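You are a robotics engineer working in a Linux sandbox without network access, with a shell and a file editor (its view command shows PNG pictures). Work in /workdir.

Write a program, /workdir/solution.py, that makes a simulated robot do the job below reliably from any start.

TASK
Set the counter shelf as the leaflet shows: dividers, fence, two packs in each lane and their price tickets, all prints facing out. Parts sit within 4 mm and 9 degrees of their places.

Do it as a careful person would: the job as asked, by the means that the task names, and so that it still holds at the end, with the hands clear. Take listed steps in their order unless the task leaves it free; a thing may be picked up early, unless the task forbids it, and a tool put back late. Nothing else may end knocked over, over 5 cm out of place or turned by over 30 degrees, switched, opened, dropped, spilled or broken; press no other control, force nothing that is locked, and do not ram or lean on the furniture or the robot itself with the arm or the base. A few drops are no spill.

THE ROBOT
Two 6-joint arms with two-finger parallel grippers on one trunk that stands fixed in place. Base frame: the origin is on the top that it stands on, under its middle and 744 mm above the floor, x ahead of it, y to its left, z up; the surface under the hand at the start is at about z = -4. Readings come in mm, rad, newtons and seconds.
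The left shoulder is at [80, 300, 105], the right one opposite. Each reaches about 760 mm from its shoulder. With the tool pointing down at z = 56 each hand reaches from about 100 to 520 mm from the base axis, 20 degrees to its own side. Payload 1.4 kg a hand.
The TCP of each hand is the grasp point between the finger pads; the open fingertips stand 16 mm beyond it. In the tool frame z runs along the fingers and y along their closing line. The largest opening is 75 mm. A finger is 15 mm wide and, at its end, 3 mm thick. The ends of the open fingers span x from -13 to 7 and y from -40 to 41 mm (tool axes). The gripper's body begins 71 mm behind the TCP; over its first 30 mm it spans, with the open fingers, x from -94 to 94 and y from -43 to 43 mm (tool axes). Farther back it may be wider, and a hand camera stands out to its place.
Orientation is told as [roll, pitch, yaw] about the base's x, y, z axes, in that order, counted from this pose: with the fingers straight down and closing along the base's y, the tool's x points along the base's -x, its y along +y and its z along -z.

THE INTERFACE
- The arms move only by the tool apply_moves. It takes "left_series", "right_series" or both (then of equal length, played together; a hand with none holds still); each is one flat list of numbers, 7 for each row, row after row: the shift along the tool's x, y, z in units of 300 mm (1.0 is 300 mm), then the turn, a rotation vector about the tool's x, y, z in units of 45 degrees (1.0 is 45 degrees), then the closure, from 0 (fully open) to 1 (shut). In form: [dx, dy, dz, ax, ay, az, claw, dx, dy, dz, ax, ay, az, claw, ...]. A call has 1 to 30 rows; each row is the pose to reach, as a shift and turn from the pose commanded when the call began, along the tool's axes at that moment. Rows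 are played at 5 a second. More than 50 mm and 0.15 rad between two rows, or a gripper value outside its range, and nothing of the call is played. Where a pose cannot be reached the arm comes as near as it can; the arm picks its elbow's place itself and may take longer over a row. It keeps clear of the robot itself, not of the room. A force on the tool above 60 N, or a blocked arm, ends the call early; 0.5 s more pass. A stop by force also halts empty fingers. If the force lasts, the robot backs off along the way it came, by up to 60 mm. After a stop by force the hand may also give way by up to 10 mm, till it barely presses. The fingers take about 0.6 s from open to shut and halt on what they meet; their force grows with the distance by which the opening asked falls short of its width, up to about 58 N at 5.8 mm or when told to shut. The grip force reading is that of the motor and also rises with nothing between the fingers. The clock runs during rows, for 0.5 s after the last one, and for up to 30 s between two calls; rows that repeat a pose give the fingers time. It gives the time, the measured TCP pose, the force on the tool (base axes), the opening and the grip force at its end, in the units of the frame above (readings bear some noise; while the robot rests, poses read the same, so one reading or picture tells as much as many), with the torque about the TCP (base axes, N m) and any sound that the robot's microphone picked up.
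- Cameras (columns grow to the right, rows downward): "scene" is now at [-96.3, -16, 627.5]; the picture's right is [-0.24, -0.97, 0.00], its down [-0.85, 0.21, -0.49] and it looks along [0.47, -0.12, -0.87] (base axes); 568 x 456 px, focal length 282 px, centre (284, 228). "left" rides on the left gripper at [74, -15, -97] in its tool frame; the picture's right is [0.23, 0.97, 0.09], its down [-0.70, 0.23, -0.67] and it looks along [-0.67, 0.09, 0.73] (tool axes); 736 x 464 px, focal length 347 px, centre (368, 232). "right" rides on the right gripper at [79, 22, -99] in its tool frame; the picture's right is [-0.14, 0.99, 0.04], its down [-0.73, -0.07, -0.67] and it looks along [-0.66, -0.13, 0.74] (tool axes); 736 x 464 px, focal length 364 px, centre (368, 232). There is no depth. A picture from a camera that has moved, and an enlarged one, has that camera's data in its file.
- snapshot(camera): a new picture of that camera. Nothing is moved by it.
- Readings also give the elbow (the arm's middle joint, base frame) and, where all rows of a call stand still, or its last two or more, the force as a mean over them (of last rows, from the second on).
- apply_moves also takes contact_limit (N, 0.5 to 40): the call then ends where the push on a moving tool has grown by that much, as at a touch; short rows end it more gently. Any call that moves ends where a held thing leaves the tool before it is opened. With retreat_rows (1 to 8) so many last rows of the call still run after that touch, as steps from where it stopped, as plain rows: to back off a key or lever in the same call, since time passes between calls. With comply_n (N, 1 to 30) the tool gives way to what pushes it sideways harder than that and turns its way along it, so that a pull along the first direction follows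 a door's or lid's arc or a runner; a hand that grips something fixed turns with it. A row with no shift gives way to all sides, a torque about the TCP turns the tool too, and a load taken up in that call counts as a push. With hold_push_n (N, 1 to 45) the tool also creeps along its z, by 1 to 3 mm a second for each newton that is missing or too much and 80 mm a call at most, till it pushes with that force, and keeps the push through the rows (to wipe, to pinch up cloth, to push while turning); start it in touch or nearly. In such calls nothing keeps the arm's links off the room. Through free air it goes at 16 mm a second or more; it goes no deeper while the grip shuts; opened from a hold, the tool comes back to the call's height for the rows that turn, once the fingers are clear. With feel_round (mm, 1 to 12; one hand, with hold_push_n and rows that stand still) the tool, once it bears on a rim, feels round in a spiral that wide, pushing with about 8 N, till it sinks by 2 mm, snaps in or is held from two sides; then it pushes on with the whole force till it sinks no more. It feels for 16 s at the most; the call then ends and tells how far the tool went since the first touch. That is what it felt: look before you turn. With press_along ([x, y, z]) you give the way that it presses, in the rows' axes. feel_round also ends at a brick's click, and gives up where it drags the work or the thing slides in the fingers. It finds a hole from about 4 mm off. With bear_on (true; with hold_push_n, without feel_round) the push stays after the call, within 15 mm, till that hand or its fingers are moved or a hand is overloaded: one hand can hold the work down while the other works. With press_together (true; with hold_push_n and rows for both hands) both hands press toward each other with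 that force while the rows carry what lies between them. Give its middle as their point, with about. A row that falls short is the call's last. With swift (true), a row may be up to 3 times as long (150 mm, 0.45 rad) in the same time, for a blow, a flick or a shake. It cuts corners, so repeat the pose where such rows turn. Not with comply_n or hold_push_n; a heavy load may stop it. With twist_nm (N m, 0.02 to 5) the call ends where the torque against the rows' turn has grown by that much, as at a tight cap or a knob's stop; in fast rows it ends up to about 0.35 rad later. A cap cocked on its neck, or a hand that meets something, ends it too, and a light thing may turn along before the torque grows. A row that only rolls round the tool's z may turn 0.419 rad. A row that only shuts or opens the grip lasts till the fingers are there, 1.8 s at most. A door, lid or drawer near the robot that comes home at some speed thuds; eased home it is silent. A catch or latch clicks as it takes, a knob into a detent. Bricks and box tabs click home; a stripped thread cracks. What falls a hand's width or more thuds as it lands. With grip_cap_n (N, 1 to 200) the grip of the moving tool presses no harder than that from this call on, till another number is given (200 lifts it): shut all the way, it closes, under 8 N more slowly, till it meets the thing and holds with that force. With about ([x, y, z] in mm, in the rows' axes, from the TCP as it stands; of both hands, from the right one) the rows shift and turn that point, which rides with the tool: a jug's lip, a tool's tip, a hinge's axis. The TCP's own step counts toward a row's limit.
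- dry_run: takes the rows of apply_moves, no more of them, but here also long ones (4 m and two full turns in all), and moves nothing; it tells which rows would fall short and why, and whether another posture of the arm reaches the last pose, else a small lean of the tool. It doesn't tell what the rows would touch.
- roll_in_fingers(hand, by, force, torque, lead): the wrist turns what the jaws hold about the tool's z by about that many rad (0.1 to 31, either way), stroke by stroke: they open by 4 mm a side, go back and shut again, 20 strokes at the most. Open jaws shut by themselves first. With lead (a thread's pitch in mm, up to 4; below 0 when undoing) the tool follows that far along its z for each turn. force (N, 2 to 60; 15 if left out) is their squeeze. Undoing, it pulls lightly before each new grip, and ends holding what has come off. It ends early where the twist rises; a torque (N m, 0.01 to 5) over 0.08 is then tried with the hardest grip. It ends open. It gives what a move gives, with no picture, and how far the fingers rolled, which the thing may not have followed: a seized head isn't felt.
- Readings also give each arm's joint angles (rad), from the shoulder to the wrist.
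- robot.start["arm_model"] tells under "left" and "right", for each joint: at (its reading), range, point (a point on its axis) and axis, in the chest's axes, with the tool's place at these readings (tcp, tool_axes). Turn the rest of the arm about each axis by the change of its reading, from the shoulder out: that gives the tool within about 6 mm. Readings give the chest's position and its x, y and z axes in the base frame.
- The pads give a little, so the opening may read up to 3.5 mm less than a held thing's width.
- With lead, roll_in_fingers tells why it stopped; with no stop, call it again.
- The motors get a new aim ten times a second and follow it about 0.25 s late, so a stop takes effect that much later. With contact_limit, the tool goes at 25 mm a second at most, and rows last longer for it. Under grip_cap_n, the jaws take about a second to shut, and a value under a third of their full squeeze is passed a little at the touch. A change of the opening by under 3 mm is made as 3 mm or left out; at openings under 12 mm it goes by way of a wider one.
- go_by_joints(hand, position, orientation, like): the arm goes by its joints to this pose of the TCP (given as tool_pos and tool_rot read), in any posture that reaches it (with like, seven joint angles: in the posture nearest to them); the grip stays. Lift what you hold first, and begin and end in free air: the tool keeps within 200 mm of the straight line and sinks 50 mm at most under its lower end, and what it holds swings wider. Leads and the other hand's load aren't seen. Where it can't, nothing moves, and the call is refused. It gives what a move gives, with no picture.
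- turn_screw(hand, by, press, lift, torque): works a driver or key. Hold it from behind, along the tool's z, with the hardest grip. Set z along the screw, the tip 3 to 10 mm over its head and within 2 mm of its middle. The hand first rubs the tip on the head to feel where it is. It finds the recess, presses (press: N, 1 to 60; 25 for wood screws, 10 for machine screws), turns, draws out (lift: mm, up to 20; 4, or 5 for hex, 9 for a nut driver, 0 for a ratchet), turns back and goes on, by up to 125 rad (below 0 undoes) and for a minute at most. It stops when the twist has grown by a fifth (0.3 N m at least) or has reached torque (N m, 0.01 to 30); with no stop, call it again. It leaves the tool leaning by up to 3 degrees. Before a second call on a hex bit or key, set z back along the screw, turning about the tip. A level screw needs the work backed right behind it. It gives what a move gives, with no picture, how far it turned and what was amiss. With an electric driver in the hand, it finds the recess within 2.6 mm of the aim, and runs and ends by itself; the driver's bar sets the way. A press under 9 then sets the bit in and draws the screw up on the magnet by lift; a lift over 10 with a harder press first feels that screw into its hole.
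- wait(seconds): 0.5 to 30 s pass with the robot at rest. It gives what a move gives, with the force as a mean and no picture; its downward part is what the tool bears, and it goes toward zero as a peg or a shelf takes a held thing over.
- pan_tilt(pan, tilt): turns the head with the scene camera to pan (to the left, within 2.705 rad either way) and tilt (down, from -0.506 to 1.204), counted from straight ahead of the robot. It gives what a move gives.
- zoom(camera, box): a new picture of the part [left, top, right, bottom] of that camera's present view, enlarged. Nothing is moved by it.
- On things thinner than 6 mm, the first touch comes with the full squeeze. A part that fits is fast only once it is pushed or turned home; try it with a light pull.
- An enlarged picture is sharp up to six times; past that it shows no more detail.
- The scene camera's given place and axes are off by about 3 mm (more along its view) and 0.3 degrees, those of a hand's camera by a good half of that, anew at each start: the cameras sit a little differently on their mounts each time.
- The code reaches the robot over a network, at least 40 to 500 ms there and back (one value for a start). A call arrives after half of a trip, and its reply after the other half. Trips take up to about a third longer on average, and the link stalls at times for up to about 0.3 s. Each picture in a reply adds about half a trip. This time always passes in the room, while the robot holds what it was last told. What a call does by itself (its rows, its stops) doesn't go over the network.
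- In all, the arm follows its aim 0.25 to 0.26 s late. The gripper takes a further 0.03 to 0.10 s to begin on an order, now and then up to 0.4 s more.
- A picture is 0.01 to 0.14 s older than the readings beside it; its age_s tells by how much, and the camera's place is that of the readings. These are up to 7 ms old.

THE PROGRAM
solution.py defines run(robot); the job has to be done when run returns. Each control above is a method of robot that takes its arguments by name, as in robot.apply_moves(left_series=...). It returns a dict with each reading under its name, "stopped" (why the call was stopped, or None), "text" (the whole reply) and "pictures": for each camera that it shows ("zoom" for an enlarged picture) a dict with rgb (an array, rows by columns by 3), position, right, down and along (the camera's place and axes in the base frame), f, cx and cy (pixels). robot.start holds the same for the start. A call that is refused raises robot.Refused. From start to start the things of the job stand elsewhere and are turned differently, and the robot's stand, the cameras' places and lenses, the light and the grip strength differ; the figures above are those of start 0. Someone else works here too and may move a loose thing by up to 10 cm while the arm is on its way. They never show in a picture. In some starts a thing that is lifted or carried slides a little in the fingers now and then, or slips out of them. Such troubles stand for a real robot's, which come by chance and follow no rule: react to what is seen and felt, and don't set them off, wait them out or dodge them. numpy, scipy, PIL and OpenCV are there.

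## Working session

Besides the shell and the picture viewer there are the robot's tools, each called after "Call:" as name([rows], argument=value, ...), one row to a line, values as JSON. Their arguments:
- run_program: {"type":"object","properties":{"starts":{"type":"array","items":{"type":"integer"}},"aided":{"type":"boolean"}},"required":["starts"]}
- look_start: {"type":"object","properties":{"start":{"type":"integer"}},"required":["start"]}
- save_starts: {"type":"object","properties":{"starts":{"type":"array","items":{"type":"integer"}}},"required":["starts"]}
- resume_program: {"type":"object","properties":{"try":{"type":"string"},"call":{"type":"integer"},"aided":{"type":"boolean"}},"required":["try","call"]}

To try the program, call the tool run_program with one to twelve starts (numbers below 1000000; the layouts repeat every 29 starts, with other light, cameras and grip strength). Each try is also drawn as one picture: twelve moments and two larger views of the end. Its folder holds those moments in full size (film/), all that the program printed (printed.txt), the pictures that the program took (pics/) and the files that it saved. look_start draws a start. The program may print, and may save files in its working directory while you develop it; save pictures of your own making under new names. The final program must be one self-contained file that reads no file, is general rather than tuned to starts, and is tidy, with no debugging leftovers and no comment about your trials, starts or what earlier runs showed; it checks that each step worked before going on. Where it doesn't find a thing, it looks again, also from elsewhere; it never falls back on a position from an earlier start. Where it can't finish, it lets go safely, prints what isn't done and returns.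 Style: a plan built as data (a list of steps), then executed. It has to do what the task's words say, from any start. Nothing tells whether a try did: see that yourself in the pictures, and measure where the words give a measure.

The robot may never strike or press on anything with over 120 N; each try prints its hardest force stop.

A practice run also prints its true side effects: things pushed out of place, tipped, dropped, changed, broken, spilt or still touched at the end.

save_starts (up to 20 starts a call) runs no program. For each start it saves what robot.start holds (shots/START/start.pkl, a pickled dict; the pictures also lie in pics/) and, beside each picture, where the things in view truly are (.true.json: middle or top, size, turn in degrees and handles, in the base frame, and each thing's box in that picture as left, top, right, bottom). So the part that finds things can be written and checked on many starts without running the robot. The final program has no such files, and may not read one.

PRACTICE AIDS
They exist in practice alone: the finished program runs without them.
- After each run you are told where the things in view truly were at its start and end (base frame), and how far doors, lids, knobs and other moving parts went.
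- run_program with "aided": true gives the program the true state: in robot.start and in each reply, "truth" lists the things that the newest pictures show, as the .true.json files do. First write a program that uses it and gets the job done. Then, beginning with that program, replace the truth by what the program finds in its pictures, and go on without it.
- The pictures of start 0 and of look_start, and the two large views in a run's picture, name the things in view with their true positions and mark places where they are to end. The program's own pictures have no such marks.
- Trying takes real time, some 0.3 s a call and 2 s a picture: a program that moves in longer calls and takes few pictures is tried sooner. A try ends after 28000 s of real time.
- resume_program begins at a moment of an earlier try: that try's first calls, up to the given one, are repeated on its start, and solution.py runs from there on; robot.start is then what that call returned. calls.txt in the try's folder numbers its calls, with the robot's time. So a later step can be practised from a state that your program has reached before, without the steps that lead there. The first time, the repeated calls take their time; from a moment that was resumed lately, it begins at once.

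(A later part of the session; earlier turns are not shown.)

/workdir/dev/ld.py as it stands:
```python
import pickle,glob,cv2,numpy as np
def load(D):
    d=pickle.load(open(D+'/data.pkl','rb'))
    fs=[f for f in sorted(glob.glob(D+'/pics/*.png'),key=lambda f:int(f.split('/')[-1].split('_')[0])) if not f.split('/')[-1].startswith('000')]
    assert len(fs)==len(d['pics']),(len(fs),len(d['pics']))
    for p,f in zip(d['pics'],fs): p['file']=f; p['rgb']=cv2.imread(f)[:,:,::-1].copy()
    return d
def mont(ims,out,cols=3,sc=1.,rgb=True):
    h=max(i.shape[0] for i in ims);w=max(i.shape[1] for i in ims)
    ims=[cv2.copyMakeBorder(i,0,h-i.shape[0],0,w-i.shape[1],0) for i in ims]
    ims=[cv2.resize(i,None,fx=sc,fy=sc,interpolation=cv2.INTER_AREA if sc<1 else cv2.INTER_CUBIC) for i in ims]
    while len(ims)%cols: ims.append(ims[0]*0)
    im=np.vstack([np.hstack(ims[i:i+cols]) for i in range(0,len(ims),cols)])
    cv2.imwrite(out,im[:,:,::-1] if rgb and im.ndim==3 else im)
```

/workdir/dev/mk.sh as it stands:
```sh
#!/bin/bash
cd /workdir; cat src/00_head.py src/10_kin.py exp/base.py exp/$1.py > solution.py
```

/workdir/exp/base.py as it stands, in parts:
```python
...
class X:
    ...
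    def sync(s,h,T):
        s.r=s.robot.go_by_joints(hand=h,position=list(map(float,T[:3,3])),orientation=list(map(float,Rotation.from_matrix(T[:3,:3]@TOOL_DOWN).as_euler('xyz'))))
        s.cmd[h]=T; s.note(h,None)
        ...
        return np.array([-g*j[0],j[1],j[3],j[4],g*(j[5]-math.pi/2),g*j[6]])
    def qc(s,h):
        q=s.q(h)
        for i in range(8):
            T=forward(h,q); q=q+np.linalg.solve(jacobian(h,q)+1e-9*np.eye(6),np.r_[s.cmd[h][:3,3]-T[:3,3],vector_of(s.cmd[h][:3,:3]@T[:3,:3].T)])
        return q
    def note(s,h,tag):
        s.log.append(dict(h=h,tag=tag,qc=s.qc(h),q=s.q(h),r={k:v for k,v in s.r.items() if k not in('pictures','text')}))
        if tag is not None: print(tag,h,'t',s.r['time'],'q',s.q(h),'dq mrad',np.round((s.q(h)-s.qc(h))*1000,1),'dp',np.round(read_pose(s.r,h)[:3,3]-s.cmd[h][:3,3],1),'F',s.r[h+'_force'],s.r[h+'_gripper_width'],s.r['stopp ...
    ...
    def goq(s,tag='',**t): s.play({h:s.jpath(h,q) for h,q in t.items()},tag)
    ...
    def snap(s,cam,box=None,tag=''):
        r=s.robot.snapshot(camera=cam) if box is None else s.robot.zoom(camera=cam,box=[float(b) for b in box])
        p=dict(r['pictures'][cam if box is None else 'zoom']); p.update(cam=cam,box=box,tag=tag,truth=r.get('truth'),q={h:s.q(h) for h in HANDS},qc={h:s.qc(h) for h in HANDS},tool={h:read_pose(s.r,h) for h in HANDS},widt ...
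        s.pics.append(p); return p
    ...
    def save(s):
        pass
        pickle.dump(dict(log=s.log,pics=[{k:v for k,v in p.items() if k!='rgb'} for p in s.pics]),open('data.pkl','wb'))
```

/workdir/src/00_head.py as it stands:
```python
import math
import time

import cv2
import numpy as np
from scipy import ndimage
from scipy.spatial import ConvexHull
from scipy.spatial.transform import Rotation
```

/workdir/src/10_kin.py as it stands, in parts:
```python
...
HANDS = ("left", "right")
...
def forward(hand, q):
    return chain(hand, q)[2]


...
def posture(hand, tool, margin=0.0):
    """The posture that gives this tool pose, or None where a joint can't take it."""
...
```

Call:
run_program(starts=[0,1,2,3,4,5,6,7,8,9], aided=true)

```text
start 0: the program ran to its end; ended at 23 s after 26 calls; force stops 0; side effects: none; picture: runs/013_start0/film.png
truly, at the start (base frame, mm): counter shelf middle [297.0, -155.0, 56.0], turned 176.0 degrees; shelf divider middle [192.0, 202.0, 23.0], turned -93.0 degrees; shelf divider middle [203.0, 166.0, 23.0], turned -94.0 degrees; shelf divider middle [196.0, 133.0, 23.0], turned -89.0 degrees; front fence middle [140.0, -96.0, 17.0], turned -94.0 degrees; tape pack middle [251.0, -270.0, 33.0], turned 116.0 degrees; tape pack middle [66.0, 111.0, 33.0], turned 29.0 degrees; crayon box middle [-25.0, -228.0, 40.0], turned 33.0 degrees; crayon box middle [410.0, -415.0, 40.0], turned 101.0 degrees; yellow price ticket middle [147.0, -311.0, 17.0], turned -98.0 degrees; chalk box middle [231.0, 269.0, 36.0], turned -44.0 degrees; chalk box middle [66.0, -142.0, 36.0], turned 41.0 degrees; glue stick pack middle [293.0, 123.0, 38.0], turned 116.0 degrees; glue stick pack middle [198.0, -506.0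, 38.0], turned 161.0 degrees; orange price ticket middle [176.0, -322.0, 17.0], turned 86.0 degrees; tester sign middle [433.0, 383.0, 53.0], turned -94.0 degrees
truly, at the end (base frame, mm): tester sign middle [433.0, 383.0, 53.0], turned -94.0 degrees; orange swirl top middle [373.0, 455.0, 14.0], turned 118.0 degrees; leaflet middle [548.0, -127.0, 125.0], turned -94.0 degrees
0.02 0.03

start 1: the program ran to its end; ended at 18 s after 26 calls; force stops 0; side effects: none; picture: runs/013_start1/film.png
truly, at the start (base frame, mm): counter shelf middle [345.0, -63.0, 66.0], turned 129.0 degrees; shelf divider middle [191.0, 231.0, 30.0], turned -84.0 degrees; shelf divider middle [205.0, 202.0, 30.0], turned -87.0 degrees; shelf divider middle [202.0, 162.0, 30.0], turned -91.0 degrees; front fence middle [189.0, -67.0, 24.0], turned -84.0 degrees; tape pack middle [243.0, -467.0, 40.0], turned -40.0 degrees; tape pack middle [346.0, -390.0, 40.0], turned 125.0 degrees; red price ticket middle [267.0, -279.0, 24.0], turned 96.0 degrees; crayon box middle [260.0, 356.0, 48.0], turned -76.0 degrees; crayon box middle [393.0, 164.0, 48.0], turned -61.0 degrees; yellow price ticket middle [229.0, -277.0, 24.0], turned -70.0 degrees; chalk box middle [456.0, -416.0, 44.0], turned 70.0 degrees; chalk box middle [295.0, 192.0, 44.0], turned 162.0 degrees; blue price ticket middle [256.0, -372.0, 24.0], turned 98.0 degrees; glue stick pack middle [410.0, 266.0, 46.0], turned 112.0 degrees; glue stick pack middle [484.0, -248.0, 46.0], turned -80.0 degrees
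truly, at the end (base frame, mm): crayon box middle [393.0, 164.0, 48.0], turned -61.0 degrees; chalk box middle [456.0, -416.0, 44.0], turned 70.0 degrees; glue stick pack middle [410.0, 266.0, 46.0], turned 112.0 degrees; tester sign middle [388.0, 500.0, 58.0], turned -50.0 degrees; orange swirl top middle [327.0, 453.0, 18.0], turned 151.0 degrees
0.02 0.04

start 2: the program ran to its end; ended at 29 s after 26 calls; force stops 0; side effects: none; picture: runs/013_start2/film.png
truly, at the start (base frame, mm): counter shelf middle [367.0, -149.0, 52.0], turned 103.0 degrees; shelf divider middle [238.0, 159.0, 19.0], turned -79.0 degrees; shelf divider middle [229.0, 131.0, 19.0], turned -72.0 degrees; shelf divider middle [239.0, 82.0, 19.0], turned -79.0 degrees; front fence middle [246.0, -138.0, 14.0], turned -79.0 degrees; tape pack middle [405.0, -384.0, 29.0], turned -163.0 degrees; tape pack middle [293.0, 209.0, 29.0], turned -30.0 degrees; red price ticket middle [296.0, -363.0, 14.0], turned -79.0 degrees; crayon box middle [488.0, -96.0, 36.0], turned -179.0 degrees; crayon box middle [332.0, 301.0, 36.0], turned -20.0 degrees; yellow price ticket middle [339.0, -347.0, 14.0], turned 101.0 degrees; chalk box middle [218.0, -375.0, 32.0], turned 5.0 degrees; chalk box middle [231.0, 280.0, 32.0], turned 151.0 degrees; blue price ticket middle [355.0, -425.0, 14.0], turned 100.0 degrees; glue stick pack middle [492.0, -179.0, 34.0], turned -136.0 degrees; glue stick pack middle [225.0, -500.0, 34.0], turned -133.0 degrees
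truly, at the end (base frame, mm): crayon box middle [332.0, 301.0, 36.0], turned -20.0 degrees; tester sign middle [401.0, 401.0, 54.0], turned -79.0 degrees; orange swirl top middle [347.0, 378.0, 10.0], turned -168.0 degrees
0.01 0.02

start 3: the program ran to its end; ended at 23 s after 26 calls; force stops 0; side effects: none; picture: runs/013_start3/film.png
truly, at the start (base frame, mm): counter shelf middle [290.0, -272.0, 58.0], turned -99.0 degrees; shelf divider middle [223.0, -5.0, 22.0], turned -93.0 degrees; shelf divider middle [221.0, -46.0, 22.0], turned -93.0 degrees; shelf divider middle [216.0, -76.0, 22.0], turned -96.0 degrees; front fence middle [174.0, -299.0, 15.0], turned -93.0 degrees; tape pack middle [439.0, -139.0, 32.0], turned 68.0 degrees; tape pack middle [203.0, 47.0, 32.0], turned -157.0 degrees; red price ticket middle [175.0, -609.0, 15.0], turned -101.0 degrees; crayon box middle [412.0, -364.0, 40.0], turned -149.0 degrees; crayon box middle [85.0, -577.0, 40.0], turned 87.0 degrees; yellow price ticket middle [196.0, -608.0, 15.0], turned -103.0 degrees; chalk box middle [355.0, -541.0, 36.0], turned -159.0 degrees; chalk box middle [368.0, -46.0, 36.0], turned 149.0 degrees; blue price ticket middle [218.0, -520.0, 15.0], turned -93.0 degrees; glue stick pack middle [245.0, -676.0, 38.0], turned 44.0 degrees; glue stick pack middle [35.0, -489.0, 38.0], turned 102.0 degrees
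truly, at the end (base frame, mm): yellow swirl top middle [335.0, 283.0, 10.0], turned -160.0 degrees; tester sign middle [452.0, 188.0, 53.0], turned -93.0 degrees; orange swirl top middle [418.0, 276.0, 10.0], turned 100.0 degrees; leaflet middle [571.0, -361.0, 127.0], turned -92.0 degrees; tester stand middle [283.0, 486.0, 13.0], turned -93.0 degrees
0.01 0.02

start 4: the program ran to its end; ended at 24 s after 26 calls; force stops 0; side effects: none; picture: runs/013_start4/film.png
truly, at the start (base frame, mm): counter shelf middle [329.0, 58.0, 68.0], turned 88.0 degrees; shelf divider middle [243.0, 346.0, 30.0], turned -93.0 degrees; shelf divider middle [233.0, 309.0, 30.0], turned -85.0 degrees; front fence middle [197.0, 83.0, 24.0], turned -93.0 degrees; tape pack middle [420.0, 305.0, 41.0], turned 124.0 degrees; tape pack middle [155.0, 464.0, 41.0], turned 147.0 degrees; red price ticket middle [248.0, -215.0, 24.0], turned -90.0 degrees; crayon box middle [433.0, -117.0, 50.0], turned 124.0 degrees; crayon box middle [348.0, -212.0, 50.0], turned -14.0 degrees; yellow price ticket middle [242.0, -137.0, 24.0], turned -93.0 degrees; chalk box middle [337.0, 316.0, 45.0], turned -97.0 degrees; chalk box middle [459.0, 168.0, 45.0], turned 29.0 degrees; blue price ticket middle [186.0, -220.0, 24.0], turned 87.0 degrees; glue stick pack middle [136.0, -59.0, 48.0], turned 86.0 degrees; glue stick pack middle [219.0, -66.0, 48.0], turned -8.0 degrees; orange price ticket middle [190.0, -134.0, 24.0], turned 87.0 degrees
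truly, at the end (base frame, mm): counter shelf middle [329.0, 58.0, 68.0], turned 88.0 degrees; tape pack middle [420.0, 305.0, 41.0], turned 124.0 degrees; chalk box middle [337.0, 316.0, 45.0], turned -97.0 degrees; chalk box middle [459.0, 168.0, 45.0], turned 29.0 degrees
0.02 0.02

start 5: the simulator could not run this start; take another

start 6: the program ran to its end; ended at 20 s after 26 calls; force stops 0; side effects: none; picture: runs/013_start6/film.png
truly, at the start (base frame, mm): counter shelf middle [301.0, -35.0, 63.0], turned -97.0 degrees; shelf divider middle [250.0, 266.0, 28.0], turned -97.0 degrees; shelf divider middle [232.0, 240.0, 28.0], turned -86.0 degrees; shelf divider middle [249.0, 184.0, 28.0], turned -97.0 degrees; front fence middle [181.0, -24.0, 22.0], turned -97.0 degrees; tape pack middle [3.0, -126.0, 38.0], turned -103.0 degrees; tape pack middle [332.0, -415.0, 38.0], turned 94.0 degrees; red price ticket middle [174.0, -324.0, 22.0], turned 77.0 degrees; crayon box middle [502.0, 265.0, 46.0], turned 57.0 degrees; crayon box middle [417.0, -41.0, 46.0], turned 92.0 degrees; yellow price ticket middle [175.0, -237.0, 22.0], turned -103.0 degrees; chalk box middle [380.0, 265.0, 42.0], turned -121.0 degrees; chalk box middle [355.0, 152.0, 42.0], turned 150.0 degrees; blue price ticket middle [201.0, -328.0, 22.0], turned 83.0 degrees; glue stick pack middle [412.0, -162.0, 44.0], turned -140.0 degrees; glue stick pack middle [313.0, -256.0, 44.0], turned -128.0 degrees
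truly, at the end (base frame, mm): crayon box middle [502.0, 265.0, 46.0], turned 57.0 degrees; chalk box middle [380.0, 265.0, 42.0], turned -121.0 degrees; chalk box middle [355.0, 152.0, 42.0], turned 150.0 degrees; blue swirl top middle [346.0, 417.0, 17.0], turned 43.0 degrees; tester sign middle [492.0, 444.0, 55.0], turned -97.0 degrees; orange swirl top middle [447.0, 466.0, 17.0], turned 119.0 degrees; leaflet middle [570.0, -84.0, 123.0], turned -97.0 degrees
0.02 0.01

start 7: the program ran to its end; ended at 44 s after 30 calls; force stops 1, the hardest at 77 N; side effects: none; picture: runs/013_start7/film.png
truly, at the start (base frame, mm): counter shelf middle [325.0, -63.0, 63.0], turned -79.0 degrees; shelf divider middle [171.0, 179.0, 26.0], turned -79.0 degrees; shelf divider middle [206.0, 141.0, 26.0], turned -76.0 degrees; shelf divider middle [199.0, 115.0, 26.0], turned -80.0 degrees; front fence middle [217.0, -115.0, 19.0], turned -82.0 degrees; tape pack middle [429.0, 35.0, 36.0], turned 113.0 degrees; tape pack middle [623.0, -364.0, 36.0], turned 11.0 degrees; red price ticket middle [295.0, -305.0, 19.0], turned -80.0 degrees; crayon box middle [408.0, 153.0, 45.0], turned -106.0 degrees; yellow price ticket middle [309.0, -389.0, 19.0], turned 100.0 degrees; chalk box middle [86.0, 158.0, 41.0], turned 94.0 degrees; chalk box middle [296.0, 135.0, 41.0], turned 23.0 degrees; blue price ticket middle [279.0, -400.0, 19.0], turned 82.0 degrees; glue stick pack middle [315.0, 328.0, 43.0], turned 71.0 degrees; glue stick pack middle [439.0, -458.0, 43.0], turned -67.0 degrees; orange price ticket middle [262.0, -304.0, 19.0], turned -75.0 degrees
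truly, at the end (base frame, mm): crayon box middle [408.0, 153.0, 45.0], turned -106.0 degrees; glue stick pack middle [315.0, 328.0, 43.0], turned 71.0 degrees; tester sign middle [366.0, 436.0, 51.0], turned -80.0 degrees; orange swirl top middle [307.0, 437.0, 13.0], turned 164.0 degrees
time: 40.8
left_tool_pos: [351.3, 300.8, 280.8]
left_tool_rot: [0.0, -0.682, -0.002]
left_force: [0.4, -0.9, 0.5]
left_wrist_torque: [0.01, 0.02, 0.0]
left_gripper_width: 74.9
left_grasp_force: 0.1
left_joint angles: [-0.005, -0.23, 0.0, 1.487, 1.203, 1.566, -0.005]
left_elbow: [20.0, 300.1, 361.9]
right_tool_pos: [228.3, -659.6, 411.1]
right_tool_rot: [-1.917, -0.092, -0.12]
right_force: [-0.8, 1.0, -0.1]
right_wrist_torque: [0.06, 0.05, -0.12]
right_gripper_width: 74.9
right_grasp_force: 0.0
right_joint angles: [-0.728, -0.049, 0.0, 2.063, -1.026, 2.484, -1.955]
right_elbow: [65.0, -305.1, 369.2]
left joints allow a turn about the tool's z of: [2.094, -2.094]
right joints allow a turn about the tool's z of: [3.84, 0.0]
chest position: [-0.2, -0.2, 105.1]
chest axes: [[1.0, -0.0001, 0.0], [0.0001, 1.0, 0.0], [0.0, 0.0, 1.0]]
head pan, tilt: [-0.141, 1.054]
stops so far: 1, the hardest at 77 N
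stopped in row 9 (right hand): the force on the tool passed its limit at 77 N (the readings are from after the stop); the commanded pose is now the measured one
1.95 2.23

start 8: the program ran to its end; ended at 23 s after 26 calls; force stops 0; side effects: none; picture: runs/013_start8/film.png
truly, at the start (base frame, mm): counter shelf middle [343.0, 172.0, 52.0], turned -107.0 degrees; shelf divider middle [202.0, 457.0, 20.0], turned -85.0 degrees; shelf divider middle [215.0, 420.0, 20.0], turned -85.0 degrees; shelf divider middle [225.0, 373.0, 20.0], turned -77.0 degrees; front fence middle [205.0, 175.0, 14.0], turned -82.0 degrees; tape pack middle [437.0, -210.0, 29.0], turned -38.0 degrees; tape pack middle [433.0, 6.0, 29.0], turned 49.0 degrees; red price ticket middle [269.0, -62.0, 14.0], turned -83.0 degrees; crayon box middle [367.0, 517.0, 36.0], turned 19.0 degrees; crayon box middle [134.0, -148.0, 36.0], turned -140.0 degrees; yellow price ticket middle [236.0, -61.0, 14.0], turned -100.0 degrees; chalk box middle [295.0, 419.0, 33.0], turned -129.0 degrees; chalk box middle [227.0, 540.0, 33.0], turned 123.0 degrees; blue price ticket middle [222.0, -138.0, 14.0], turned 92.0 degrees; glue stick pack middle [74.0, 461.0, 35.0], turned -45.0 degrees; glue stick pack middle [142.0, -53.0, 35.0], turned -177.0 degrees
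truly, at the end (base frame, mm): shelf divider middle [202.0, 457.0, 20.0], turned -85.0 degrees; shelf divider middle [215.0, 420.0, 20.0], turned -85.0 degrees; crayon box middle [367.0, 517.0, 36.0], turned 19.0 degrees; chalk box middle [295.0, 419.0, 33.0], turned -129.0 degrees; chalk box middle [227.0, 540.0, 33.0], turned 123.0 degrees; leaflet middle [592.0, 187.0, 132.0], turned -86.0 degrees
0.02 0.01

start 9: the program ran to its end; ended at 28 s after 26 calls; force stops 0; side effects: none; picture: runs/013_start9/film.png
truly, at the start (base frame, mm): counter shelf middle [335.0, -23.0, 62.0], turned -95.0 degrees; shelf divider middle [276.0, 288.0, 27.0], turned -90.0 degrees; shelf divider middle [265.0, 246.0, 27.0], turned -96.0 degrees; shelf divider middle [266.0, 223.0, 27.0], turned -92.0 degrees; front fence middle [222.0, 10.0, 21.0], turned -92.0 degrees; tape pack middle [157.0, 104.0, 37.0], turned -153.0 degrees; tape pack middle [437.0, -260.0, 37.0], turned 141.0 degrees; red price ticket middle [228.0, -291.0, 21.0], turned -82.0 degrees; crayon box middle [493.0, 145.0, 45.0], turned -103.0 degrees; crayon box middle [330.0, -345.0, 45.0], turned -101.0 degrees; yellow price ticket middle [276.0, -225.0, 21.0], turned -92.0 degrees; chalk box middle [370.0, 405.0, 41.0], turned -169.0 degrees; chalk box middle [308.0, 348.0, 41.0], turned 25.0 degrees; blue price ticket middle [239.0, -206.0, 21.0], turned -104.0 degrees; glue stick pack middle [472.0, -67.0, 43.0], turned -81.0 degrees; glue stick pack middle [143.0, -28.0, 43.0], turned -178.0 degrees
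truly, at the end (base frame, mm): crayon box middle [493.0, 145.0, 45.0], turned -103.0 degrees; chalk box middle [370.0, 405.0, 41.0], turned -169.0 degrees; chalk box middle [308.0, 348.0, 41.0], turned 25.0 degrees; blue swirl top middle [356.0, 473.0, 16.0], turned -29.0 degrees; tester sign middle [498.0, 499.0, 60.0], turned -92.0 degrees; orange swirl top middle [409.0, 578.0, 16.0], turned 108.0 degrees
0.01 0.02
```

```bash
cd /workdir && python - <<'E'
import sys; sys.path.insert(0,'/workdir/dev')
from lib import *
d=pickle.load(open('runs/013_start7/data.pkl','rb'))
for l in d['log']:
    if l['h']=='right': print(l['r']['time'],l['q'],l['qc'],l['r']['right_tool_pos'],l['r']['stopped'])
E
cat runs/013_start7/calls.txt | head -12; python -c "
import pickle;d=pickle.load(open('/workdir/shots/7/start.pkl','rb'));print(d['right_joint angles'],d['right_tool_pos'],d['chest position'])"
```

```text
1.8 [ 0.01  0.34  1.3   1.42  0.01 -0.01] [ 0.01  0.32  1.3   1.42  0.01 -0.01] [392.5, -293.9, 154.6] None
3.6 [ 0.01 -0.07  1.23  1.32  0.   -0.01] [ 0.01 -0.08  1.25  1.3   0.   -0.01] [376.1, -295.0, 302.0] None
4.9 [ 0.01 -0.44  1.49  1.21 -0.   -0.01] [ 0.   -0.45  1.5   1.2  -0.   -0.  ] [307.8, -298.1, 332.4] None
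6.3 [ 0.29 -0.81  1.5   1.2  -0.26 -0.08] [ 3.14 -0.74  1.81  0.47 -3.14  0.  ] [212.2, -295.5, 397.4] None
13.0 [-1.73 -0.52  1.77 -1.1   1.19 -1.95] [-3.14  0.11  1.49 -8.28 -0.   -9.42] [211.2, -428.0, 567.3] None
38.3 [-0.83 -0.94  2.81 -0.83 -0.55  1.86] [ 0.   -7.38  7.78  1.2  -0.   -0.  ] [116.5, -544.9, 356.1] None
40.8 [-0.73 -0.05  2.06 -1.03 -0.91  1.96] [ -2.74 -14.9   45.51 -23.13   2.81  -6.2 ] [228.3, -659.6, 411.1] stopped in row 9 (right hand): the force on the tool passed its limit at 77 N (the readings are from after the stop); the commanded pose is now the measured one
1 0.9 s go_by_joints
2 1.8 s go_by_joints
3 3.6 s apply_moves
4 4.9 s apply_moves
5 6.3 s apply_moves
6 12.2 s apply_moves
7 13.0 s apply_moves
8 13.1 s snapshot
9 13.3 s zoom
10 13.5 s zoom
11 13.7 s zoom
12 13.9 s zoom
[0.009, 0.44, 0.0, 1.297, 1.422, 1.559, 0.012] [395.6, -294.5, 123.3] [-0.2, -0.1, 105.1]
```

View /workdir/runs/013_start7/film.png

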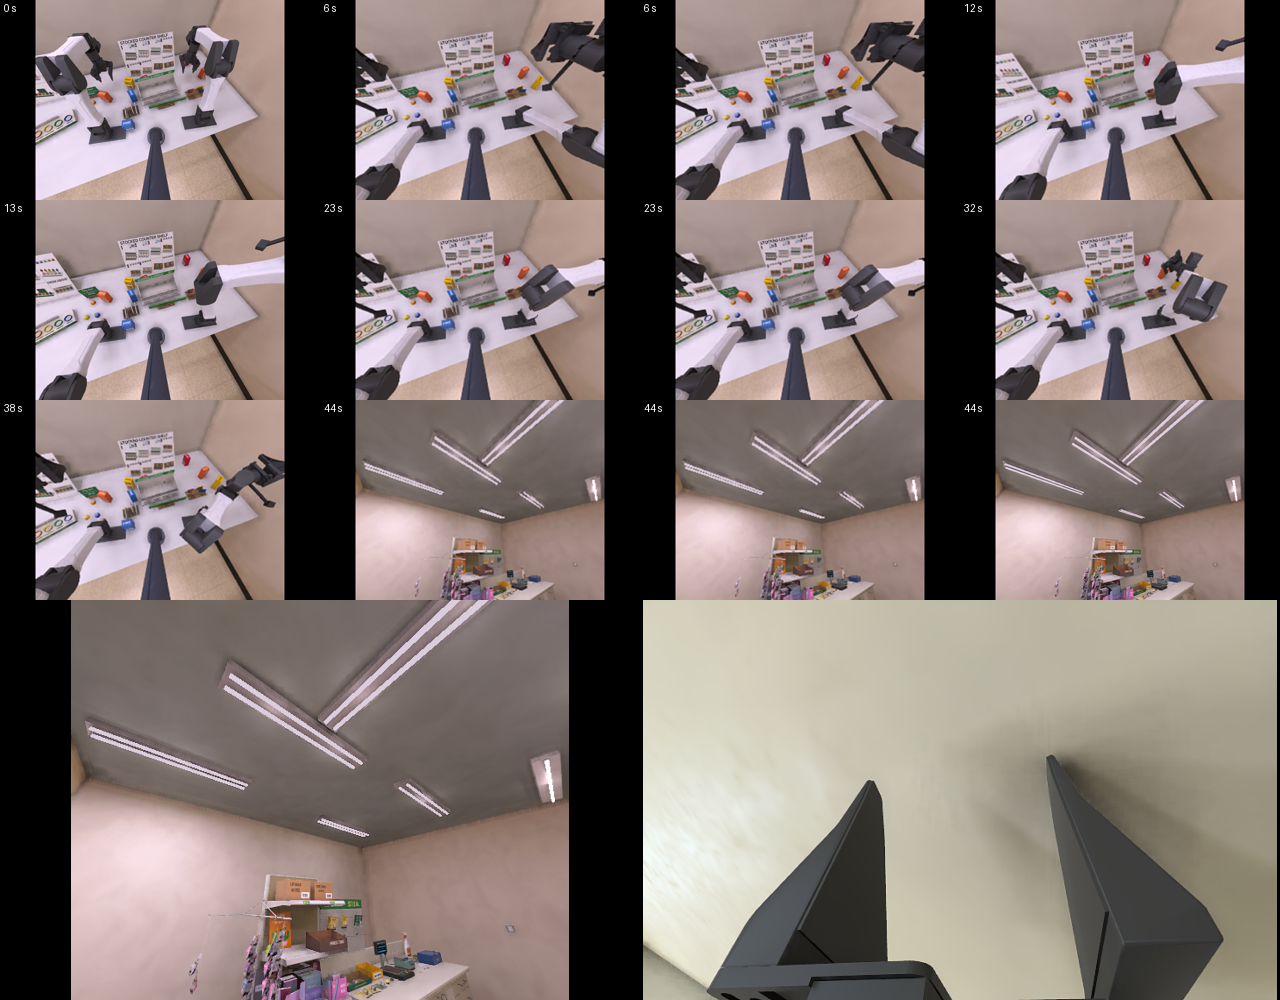

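```bash
cd /workdir && python - <<'E'
s=open('exp/base.py').read()
a=s.index("    def qc(s,h):"); b=s.index("    def note(")
s=s[:a]+"    def qc(s,h): return posture(h,s.cmd[h],-1)\n"+s[b:]
open('exp/base.py','w').write(s)
E
cat > exp/e4.py <<'E'
def run(robot):
    x=X(robot)
    try:
        for h in HANDS:
            q=x.q(h); q[1]-=.12; x.sync(h,forward(h,q))
        x.goq(None,**{h:[x.qc(h)[0],x.qc(h)[1]-.4,1.25,1.3,0,x.qc(h)[5]] for h in HANDS})
        for n,park in (('A',[0,-0.6,1.5,-0.2,0,0]),('B',[0,0.2,0.8,-.2,0,0])):
            x.goq(None,left=park,right=park)
            print(round(max(abs(x.q(h)-park).max() for h in HANDS),2))
            p=x.snap('scene',tag='whole'+n)
            for j in range(4):
                for i in range(4): x.snap('scene',[i*142,j*114,i*142+142,j*114+114],'tile'+n)
        robot.pan_tilt(pan=2.6,tilt=-.5)
    finally: x.save()
E
dev/mk.sh e4
```

```text
(no output)
```

Call:
run_program(starts=[14], aided=true)

```text
start 14: the program ran to its end; ended at 29 s after 40 calls; force stops 0; side effects: none; picture: runs/014_start14/film.png
truly, at the start (base frame, mm): counter shelf middle [275.0, -391.0, 55.0], turned -115.0 degrees; shelf divider middle [199.0, -138.0, 21.0], turned -99.0 degrees; shelf divider middle [196.0, -168.0, 21.0], turned -101.0 degrees; shelf divider middle [187.0, -216.0, 21.0], turned -99.0 degrees; front fence middle [118.0, -423.0, 15.0], turned -99.0 degrees; tape pack middle [176.0, -793.0, 30.0], turned -77.0 degrees; tape pack middle [-11.0, -653.0, 30.0], turned 94.0 degrees; red price ticket middle [90.0, -642.0, 15.0], turned -99.0 degrees; crayon box middle [487.0, -232.0, 38.0], turned -10.0 degrees; crayon box middle [295.0, -40.0, 38.0], turned 123.0 degrees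; yellow price ticket middle [104.0, -720.0, 15.0], turned -98.0 degrees; chalk box middle [14.0, -492.0, 34.0], turned 55.0 degrees; chalk box middle [230.0, -724.0, 34.0], turned -18.0 degrees; blue price ticket middle [124.0, -727.0, 15.0], turned 81.0 degrees; glue stick pack middle [94.0, -60.0, 36.0], turned 49.0 degrees; glue stick pack middle [367.0, -217.0, 36.0], turned -80.0 degrees
truly, at the end (base frame, mm): 
0.05
0.05
```

```bash
cd /workdir && python - <<'E'
import sys; sys.path.insert(0,'/workdir/dev')
from lib import *
d=load('runs/014_start14')
mont([p['rgb'] for p in d['pics'] if p['tag'][:5]=='whole'],'v/a.png',2,1.2)
E
```

```text
(no output)
```

View /workdir/v/a.png

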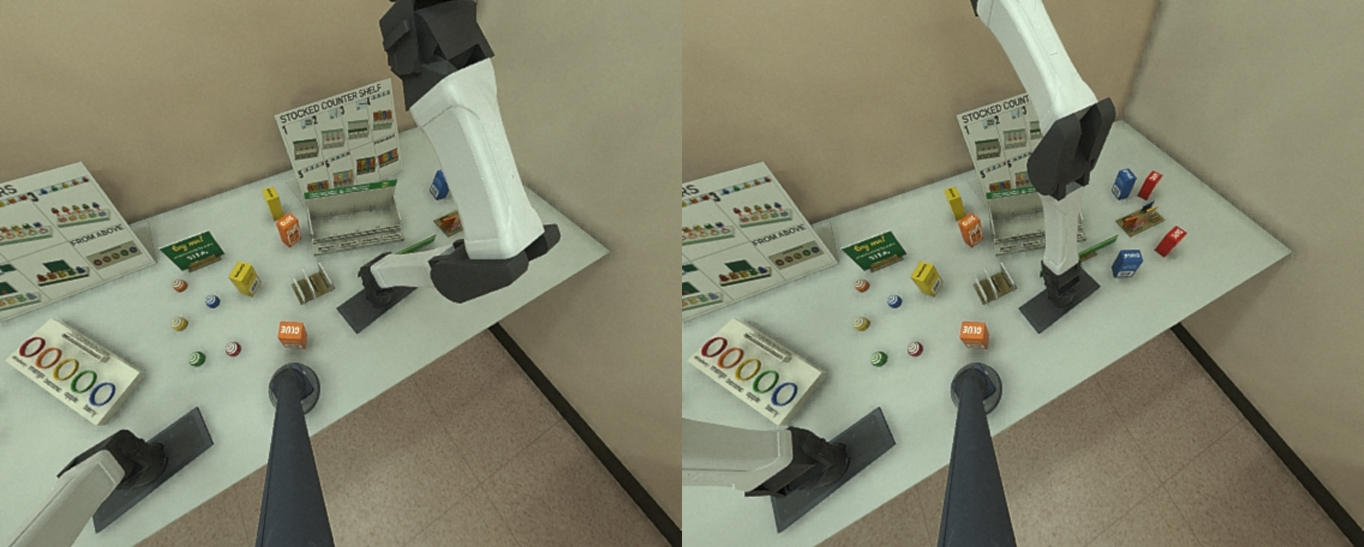

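Call:
run_program(starts=[34,7,10,11,12,13,15,16,17,18], aided=true)

```text
start 34: the program ran to its end; ended at 23 s after 40 calls; force stops 0; side effects: none; picture: runs/015_start34/film.png
truly, at the start (base frame, mm): counter shelf middle [372.0, 165.0, 58.0], turned -89.0 degrees; shelf divider middle [286.0, 426.0, 23.0], turned -95.0 degrees; shelf divider middle [252.0, 388.0, 23.0], turned -89.0 degrees; shelf divider middle [257.0, 352.0, 23.0], turned -82.0 degrees; front fence middle [225.0, 125.0, 17.0], turned -93.0 degrees; tape pack middle [329.0, -282.0, 33.0], turned 137.0 degrees; tape pack middle [107.0, -5.0, 33.0], turned -57.0 degrees; red price ticket middle [268.0, -98.0, 17.0], turned -93.0 degrees; crayon box middle [169.0, 406.0, 41.0], turned 61.0 degrees; crayon box middle [515.0, -240.0, 41.0], turned -140.0 degrees; yellow price ticket middle [254.0, -186.0, 17.0], turned -87.0 degrees; chalk box middle [173.0, 229.0, 37.0], turned -3.0 degrees; chalk box middle [491.0, 68.0, 37.0], turned -170.0 degrees; blue price ticket middle [232.0, -93.0, 17.0], turned -100.0 degrees; glue stick pack middle [403.0, 512.0, 39.0], turned -1.0 degrees; glue stick pack middle [482.0, -161.0, 39.0], turned 156.0 degrees
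truly, at the end (base frame, mm): counter shelf middle [372.0, 165.0, 58.0], turned -89.0 degrees; glue stick pack middle [403.0, 512.0, 39.0], turned -1.0 degrees
0.01
0.03

start 7: the program ran to its end; ended at 19 s after 40 calls; force stops 0; side effects: none; picture: runs/015_start7/film.png
truly, at the start (base frame, mm): counter shelf middle [325.0, -63.0, 63.0], turned -79.0 degrees; shelf divider middle [171.0, 179.0, 26.0], turned -79.0 degrees; shelf divider middle [206.0, 141.0, 26.0], turned -76.0 degrees; shelf divider middle [199.0, 115.0, 26.0], turned -80.0 degrees; front fence middle [217.0, -115.0, 19.0], turned -82.0 degrees; tape pack middle [429.0, 35.0, 36.0], turned 113.0 degrees; tape pack middle [623.0, -364.0, 36.0], turned 11.0 degrees; red price ticket middle [295.0, -305.0, 19.0], turned -80.0 degrees; crayon box middle [408.0, 153.0, 45.0], turned -106.0 degrees; yellow price ticket middle [309.0, -389.0, 19.0], turned 100.0 degrees; chalk box middle [86.0, 158.0, 41.0], turned 94.0 degrees; chalk box middle [296.0, 135.0, 41.0], turned 23.0 degrees; blue price ticket middle [279.0, -400.0, 19.0], turned 82.0 degrees; glue stick pack middle [315.0, 328.0, 43.0], turned 71.0 degrees; glue stick pack middle [439.0, -458.0, 43.0], turned -67.0 degrees; orange price ticket middle [262.0, -304.0, 19.0], turned -75.0 degrees
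truly, at the end (base frame, mm): crayon box middle [408.0, 153.0, 45.0], turned -106.0 degrees; glue stick pack middle [315.0, 328.0, 43.0], turned 71.0 degrees
0.02
0.04

start 10: the program ran to its end; ended at 30 s after 40 calls; force stops 0; side effects: none; picture: runs/015_start10/film.png
truly, at the start (base frame, mm): counter shelf middle [374.0, -24.0, 52.0], turned -64.0 degrees; shelf divider middle [217.0, 176.0, 18.0], turned -90.0 degrees; shelf divider middle [219.0, 149.0, 18.0], turned -84.0 degrees; shelf divider middle [226.0, 123.0, 18.0], turned -78.0 degrees; front fence middle [239.0, -97.0, 12.0], turned -78.0 degrees; tape pack middle [425.0, 272.0, 28.0], turned 118.0 degrees; tape pack middle [416.0, 178.0, 28.0], turned -104.0 degrees; red price ticket middle [338.0, -302.0, 12.0], turned -78.0 degrees; crayon box middle [510.0, -359.0, 35.0], turned -37.0 degrees; yellow price ticket middle [355.0, -376.0, 12.0], turned 102.0 degrees; chalk box middle [324.0, 264.0, 32.0], turned -108.0 degrees; chalk box middle [601.0, -307.0, 32.0], turned -145.0 degrees; blue price ticket middle [306.0, -310.0, 12.0], turned 109.0 degrees; glue stick pack middle [401.0, -264.0, 33.0], turned 157.0 degrees; glue stick pack middle [153.0, 242.0, 33.0], turned 151.0 degrees; orange price ticket middle [325.0, -387.0, 12.0], turned -64.0 degrees
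truly, at the end (base frame, mm): counter shelf middle [374.0, -24.0, 52.0], turned -64.0 degrees; tape pack middle [425.0, 272.0, 28.0], turned 118.0 degrees; tape pack middle [416.0, 178.0, 28.0], turned -104.0 degrees; chalk box middle [324.0, 264.0, 32.0], turned -108.0 degrees
0.03
0.02

start 11: the program ran to its end; ended at 21 s after 40 calls; force stops 0; side effects: none; picture: runs/015_start11/film.png
truly, at the start (base frame, mm): counter shelf middle [317.0, -259.0, 60.0], turned -85.0 degrees; shelf divider middle [207.0, 25.0, 24.0], turned -70.0 degrees; shelf divider middle [228.0, -14.0, 24.0], turned -89.0 degrees; shelf divider middle [220.0, -79.0, 24.0], turned -83.0 degrees; front fence middle [216.0, -283.0, 18.0], turned -85.0 degrees; tape pack middle [479.0, -406.0, 34.0], turned -49.0 degrees; tape pack middle [444.0, -265.0, 34.0], turned 116.0 degrees; red price ticket middle [252.0, -499.0, 18.0], turned 96.0 degrees; crayon box middle [169.0, -395.0, 43.0], turned 81.0 degrees; crayon box middle [144.0, -550.0, 43.0], turned -96.0 degrees; yellow price ticket middle [268.0, -571.0, 18.0], turned 94.0 degrees; chalk box middle [409.0, -29.0, 38.0], turned 179.0 degrees; chalk box middle [453.0, 73.0, 38.0], turned 29.0 degrees; blue price ticket middle [299.0, -589.0, 18.0], turned 96.0 degrees; glue stick pack middle [129.0, -133.0, 41.0], turned 160.0 degrees; orange price ticket middle [290.0, -496.0, 18.0], turned 95.0 degrees
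truly, at the end (base frame, mm): chalk box middle [453.0, 73.0, 38.0], turned 29.0 degrees
0.01
0.03

start 12: the program ran to its end; ended at 23 s after 40 calls; force stops 0; side effects: none; picture: runs/015_start12/film.png
truly, at the start (base frame, mm): counter shelf middle [323.0, -107.0, 58.0], turned -91.0 degrees; shelf divider middle [250.0, 170.0, 25.0], turned -91.0 degrees; shelf divider middle [240.0, 122.0, 25.0], turned -88.0 degrees; shelf divider middle [234.0, 98.0, 25.0], turned -93.0 degrees; front fence middle [223.0, -135.0, 19.0], turned -88.0 degrees; tape pack middle [465.0, -126.0, 34.0], turned 100.0 degrees; tape pack middle [251.0, 260.0, 34.0], turned -110.0 degrees; red price ticket middle [238.0, -360.0, 19.0], turned -86.0 degrees; crayon box middle [350.0, -521.0, 42.0], turned -37.0 degrees; crayon box middle [504.0, 121.0, 42.0], turned -150.0 degrees; yellow price ticket middle [275.0, -354.0, 19.0], turned -88.0 degrees; chalk box middle [396.0, -371.0, 38.0], turned 28.0 degrees; chalk box middle [117.0, -104.0, 38.0], turned 13.0 degrees; glue stick pack middle [489.0, -488.0, 40.0], turned -68.0 degrees; glue stick pack middle [456.0, 182.0, 40.0], turned 79.0 degrees; tester sign middle [451.0, 375.0, 53.0], turned -88.0 degrees
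truly, at the end (base frame, mm): crayon box middle [504.0, 121.0, 42.0], turned -150.0 degrees; glue stick pack middle [456.0, 182.0, 40.0], turned 79.0 degrees
0.02
0.02

start 13: the program ran to its end; ended at 18 s after 40 calls; force stops 0; side effects: none; picture: runs/015_start13/film.png
truly, at the start (base frame, mm): counter shelf middle [396.0, -159.0, 57.0], turned 1.0 degrees; shelf divider middle [260.0, 44.0, 24.0], turned -88.0 degrees; shelf divider middle [261.0, 7.0, 24.0], turned -88.0 degrees; shelf divider middle [264.0, -20.0, 24.0], turned -86.0 degrees; front fence middle [235.0, -249.0, 18.0], turned -88.0 degrees; tape pack middle [98.0, -12.0, 33.0], turned -86.0 degrees; tape pack middle [413.0, -285.0, 33.0], turned -9.0 degrees; crayon box middle [93.0, -100.0, 41.0], turned -6.0 degrees; crayon box middle [457.0, -24.0, 41.0], turned -144.0 degrees; yellow price ticket middle [277.0, -544.0, 18.0], turned 100.0 degrees; chalk box middle [387.0, 63.0, 37.0], turned 74.0 degrees; chalk box middle [256.0, -642.0, 37.0], turned -171.0 degrees; blue price ticket middle [252.0, -547.0, 18.0], turned -88.0 degrees; glue stick pack middle [397.0, -383.0, 39.0], turned -143.0 degrees; glue stick pack middle [339.0, -312.0, 39.0], turned 121.0 degrees; orange price ticket middle [304.0, -477.0, 18.0], turned -95.0 degrees
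truly, at the end (base frame, mm): 
0.02
0.03

start 15: the program ran to its end; ended at 18 s after 40 calls; force stops 0; side effects: none; picture: runs/015_start15/film.png
truly, at the start (base frame, mm): counter shelf middle [385.0, -19.0, 59.0], turned -97.0 degrees; shelf divider middle [298.0, 268.0, 24.0], turned -98.0 degrees; shelf divider middle [286.0, 240.0, 24.0], turned -94.0 degrees; shelf divider middle [287.0, 209.0, 24.0], turned -98.0 degrees; front fence middle [220.0, -19.0, 18.0], turned -98.0 degrees; tape pack middle [123.0, -75.0, 34.0], turned -16.0 degrees; tape pack middle [549.0, -383.0, 34.0], turned 22.0 degrees; red price ticket middle [208.0, -238.0, 18.0], turned -109.0 degrees; crayon box middle [163.0, 5.0, 42.0], turned 10.0 degrees; crayon box middle [486.0, 191.0, 42.0], turned 143.0 degrees; yellow price ticket middle [239.0, -313.0, 18.0], turned -97.0 degrees; chalk box middle [165.0, 330.0, 38.0], turned -76.0 degrees; chalk box middle [501.0, 287.0, 38.0], turned 89.0 degrees; blue price ticket middle [203.0, -318.0, 18.0], turned 79.0 degrees; glue stick pack middle [365.0, 299.0, 40.0], turned -136.0 degrees; glue stick pack middle [416.0, -321.0, 40.0], turned 166.0 degrees
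truly, at the end (base frame, mm): counter shelf middle [385.0, -19.0, 59.0], turned -97.0 degrees; crayon box middle [486.0, 191.0, 42.0], turned 143.0 degrees; chalk box middle [501.0, 287.0, 38.0], turned 89.0 degrees; glue stick pack middle [365.0, 299.0, 40.0], turned -136.0 degrees
0.02
0.01

start 16: the program ran to its end; ended at 16 s after 40 calls; force stops 0; side effects: none; picture: runs/015_start16/film.png
truly, at the start (base frame, mm): counter shelf middle [373.0, 41.0, 59.0], turned -71.0 degrees; shelf divider middle [330.0, 353.0, 27.0], turned -102.0 degrees; shelf divider middle [334.0, 324.0, 27.0], turned -111.0 degrees; shelf divider middle [300.0, 299.0, 27.0], turned -111.0 degrees; front fence middle [234.0, 75.0, 21.0], turned -102.0 degrees; tape pack middle [183.0, 117.0, 36.0], turned -103.0 degrees; tape pack middle [248.0, -285.0, 36.0], turned -173.0 degrees; red price ticket middle [194.0, -144.0, 21.0], turned -102.0 degrees; crayon box middle [353.0, -272.0, 44.0], turned 49.0 degrees; crayon box middle [237.0, 396.0, 44.0], turned 72.0 degrees; yellow price ticket middle [197.0, -228.0, 21.0], turned -87.0 degrees; chalk box middle [447.0, 289.0, 40.0], turned 168.0 degrees; chalk box middle [296.0, -165.0, 40.0], turned 60.0 degrees; blue price ticket middle [225.0, -142.0, 21.0], turned -85.0 degrees; glue stick pack middle [423.0, 408.0, 42.0], turned 95.0 degrees; glue stick pack middle [419.0, -383.0, 42.0], turned -60.0 degrees
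truly, at the end (base frame, mm): counter shelf middle [373.0, 41.0, 59.0], turned -71.0 degrees; shelf divider middle [330.0, 353.0, 27.0], turned -102.0 degrees; shelf divider middle [334.0, 324.0, 27.0], turned -111.0 degrees; shelf divider middle [300.0, 299.0, 27.0], turned -111.0 degrees; chalk box middle [447.0, 289.0, 40.0], turned 168.0 degrees; glue stick pack middle [423.0, 408.0, 42.0], turned 95.0 degrees
0.03
0.04

start 17: the program ran to its end; ended at 22 s after 40 calls; force stops 0; side effects: none; picture: runs/015_start17/film.png
truly, at the start (base frame, mm): counter shelf middle [368.0, -316.0, 62.0], turned -86.0 degrees; shelf divider middle [264.0, -36.0, 28.0], turned -81.0 degrees; shelf divider middle [269.0, -71.0, 28.0], turned -84.0 degrees; shelf divider middle [258.0, -107.0, 28.0], turned -85.0 degrees; front fence middle [244.0, -342.0, 22.0], turned -87.0 degrees; tape pack middle [361.0, -126.0, 37.0], turned 53.0 degrees; tape pack middle [497.0, 56.0, 37.0], turned 121.0 degrees; red price ticket middle [308.0, -574.0, 22.0], turned -89.0 degrees; crayon box middle [146.0, -393.0, 45.0], turned -147.0 degrees; crayon box middle [460.0, -111.0, 45.0], turned -156.0 degrees; yellow price ticket middle [280.0, -641.0, 22.0], turned 89.0 degrees; chalk box middle [418.0, -562.0, 41.0], turned -23.0 degrees; chalk box middle [98.0, -651.0, 41.0], turned -130.0 degrees; blue price ticket middle [311.0, -638.0, 22.0], turned -87.0 degrees; glue stick pack middle [397.0, -631.0, 43.0], turned 139.0 degrees; glue stick pack middle [160.0, -531.0, 43.0], turned 78.0 degrees
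truly, at the end (base frame, mm): tape pack middle [497.0, 56.0, 37.0], turned 121.0 degrees
0.02
0.03

start 18: the program ran to its end; ended at 26 s after 40 calls; force stops 0; side effects: none; picture: runs/015_start18/film.png
truly, at the start (base frame, mm): counter shelf middle [321.0, 141.0, 61.0], turned -90.0 degrees; shelf divider middle [255.0, 440.0, 26.0], turned -91.0 degrees; shelf divider middle [272.0, 400.0, 26.0], turned -90.0 degrees; shelf divider middle [252.0, 374.0, 26.0], turned -97.0 degrees; front fence middle [218.0, 146.0, 20.0], turned -91.0 degrees; tape pack middle [110.0, 70.0, 36.0], turned -53.0 degrees; tape pack middle [486.0, 446.0, 36.0], turned 87.0 degrees; red price ticket middle [232.0, -82.0, 20.0], turned -90.0 degrees; crayon box middle [321.0, -278.0, 44.0], turned -161.0 degrees; yellow price ticket middle [221.0, -155.0, 20.0], turned -91.0 degrees; chalk box middle [126.0, -161.0, 40.0], turned -52.0 degrees; chalk box middle [423.0, -95.0, 40.0], turned 81.0 degrees; blue price ticket middle [251.0, -150.0, 20.0], turned 102.0 degrees; glue stick pack middle [460.0, 275.0, 42.0], turned -105.0 degrees; glue stick pack middle [462.0, 86.0, 42.0], turned -28.0 degrees; orange price ticket middle [269.0, -91.0, 20.0], turned 89.0 degrees
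truly, at the end (base frame, mm): counter shelf middle [321.0, 141.0, 61.0], turned -90.0 degrees; shelf divider middle [255.0, 440.0, 26.0], turned -91.0 degrees; shelf divider middle [272.0, 400.0, 26.0], turned -90.0 degrees; shelf divider middle [252.0, 374.0, 26.0], turned -97.0 degrees; glue stick pack middle [460.0, 275.0, 42.0], turned -105.0 degrees; glue stick pack middle [462.0, 86.0, 42.0], turned -28.0 degrees
0.02
0.02
```

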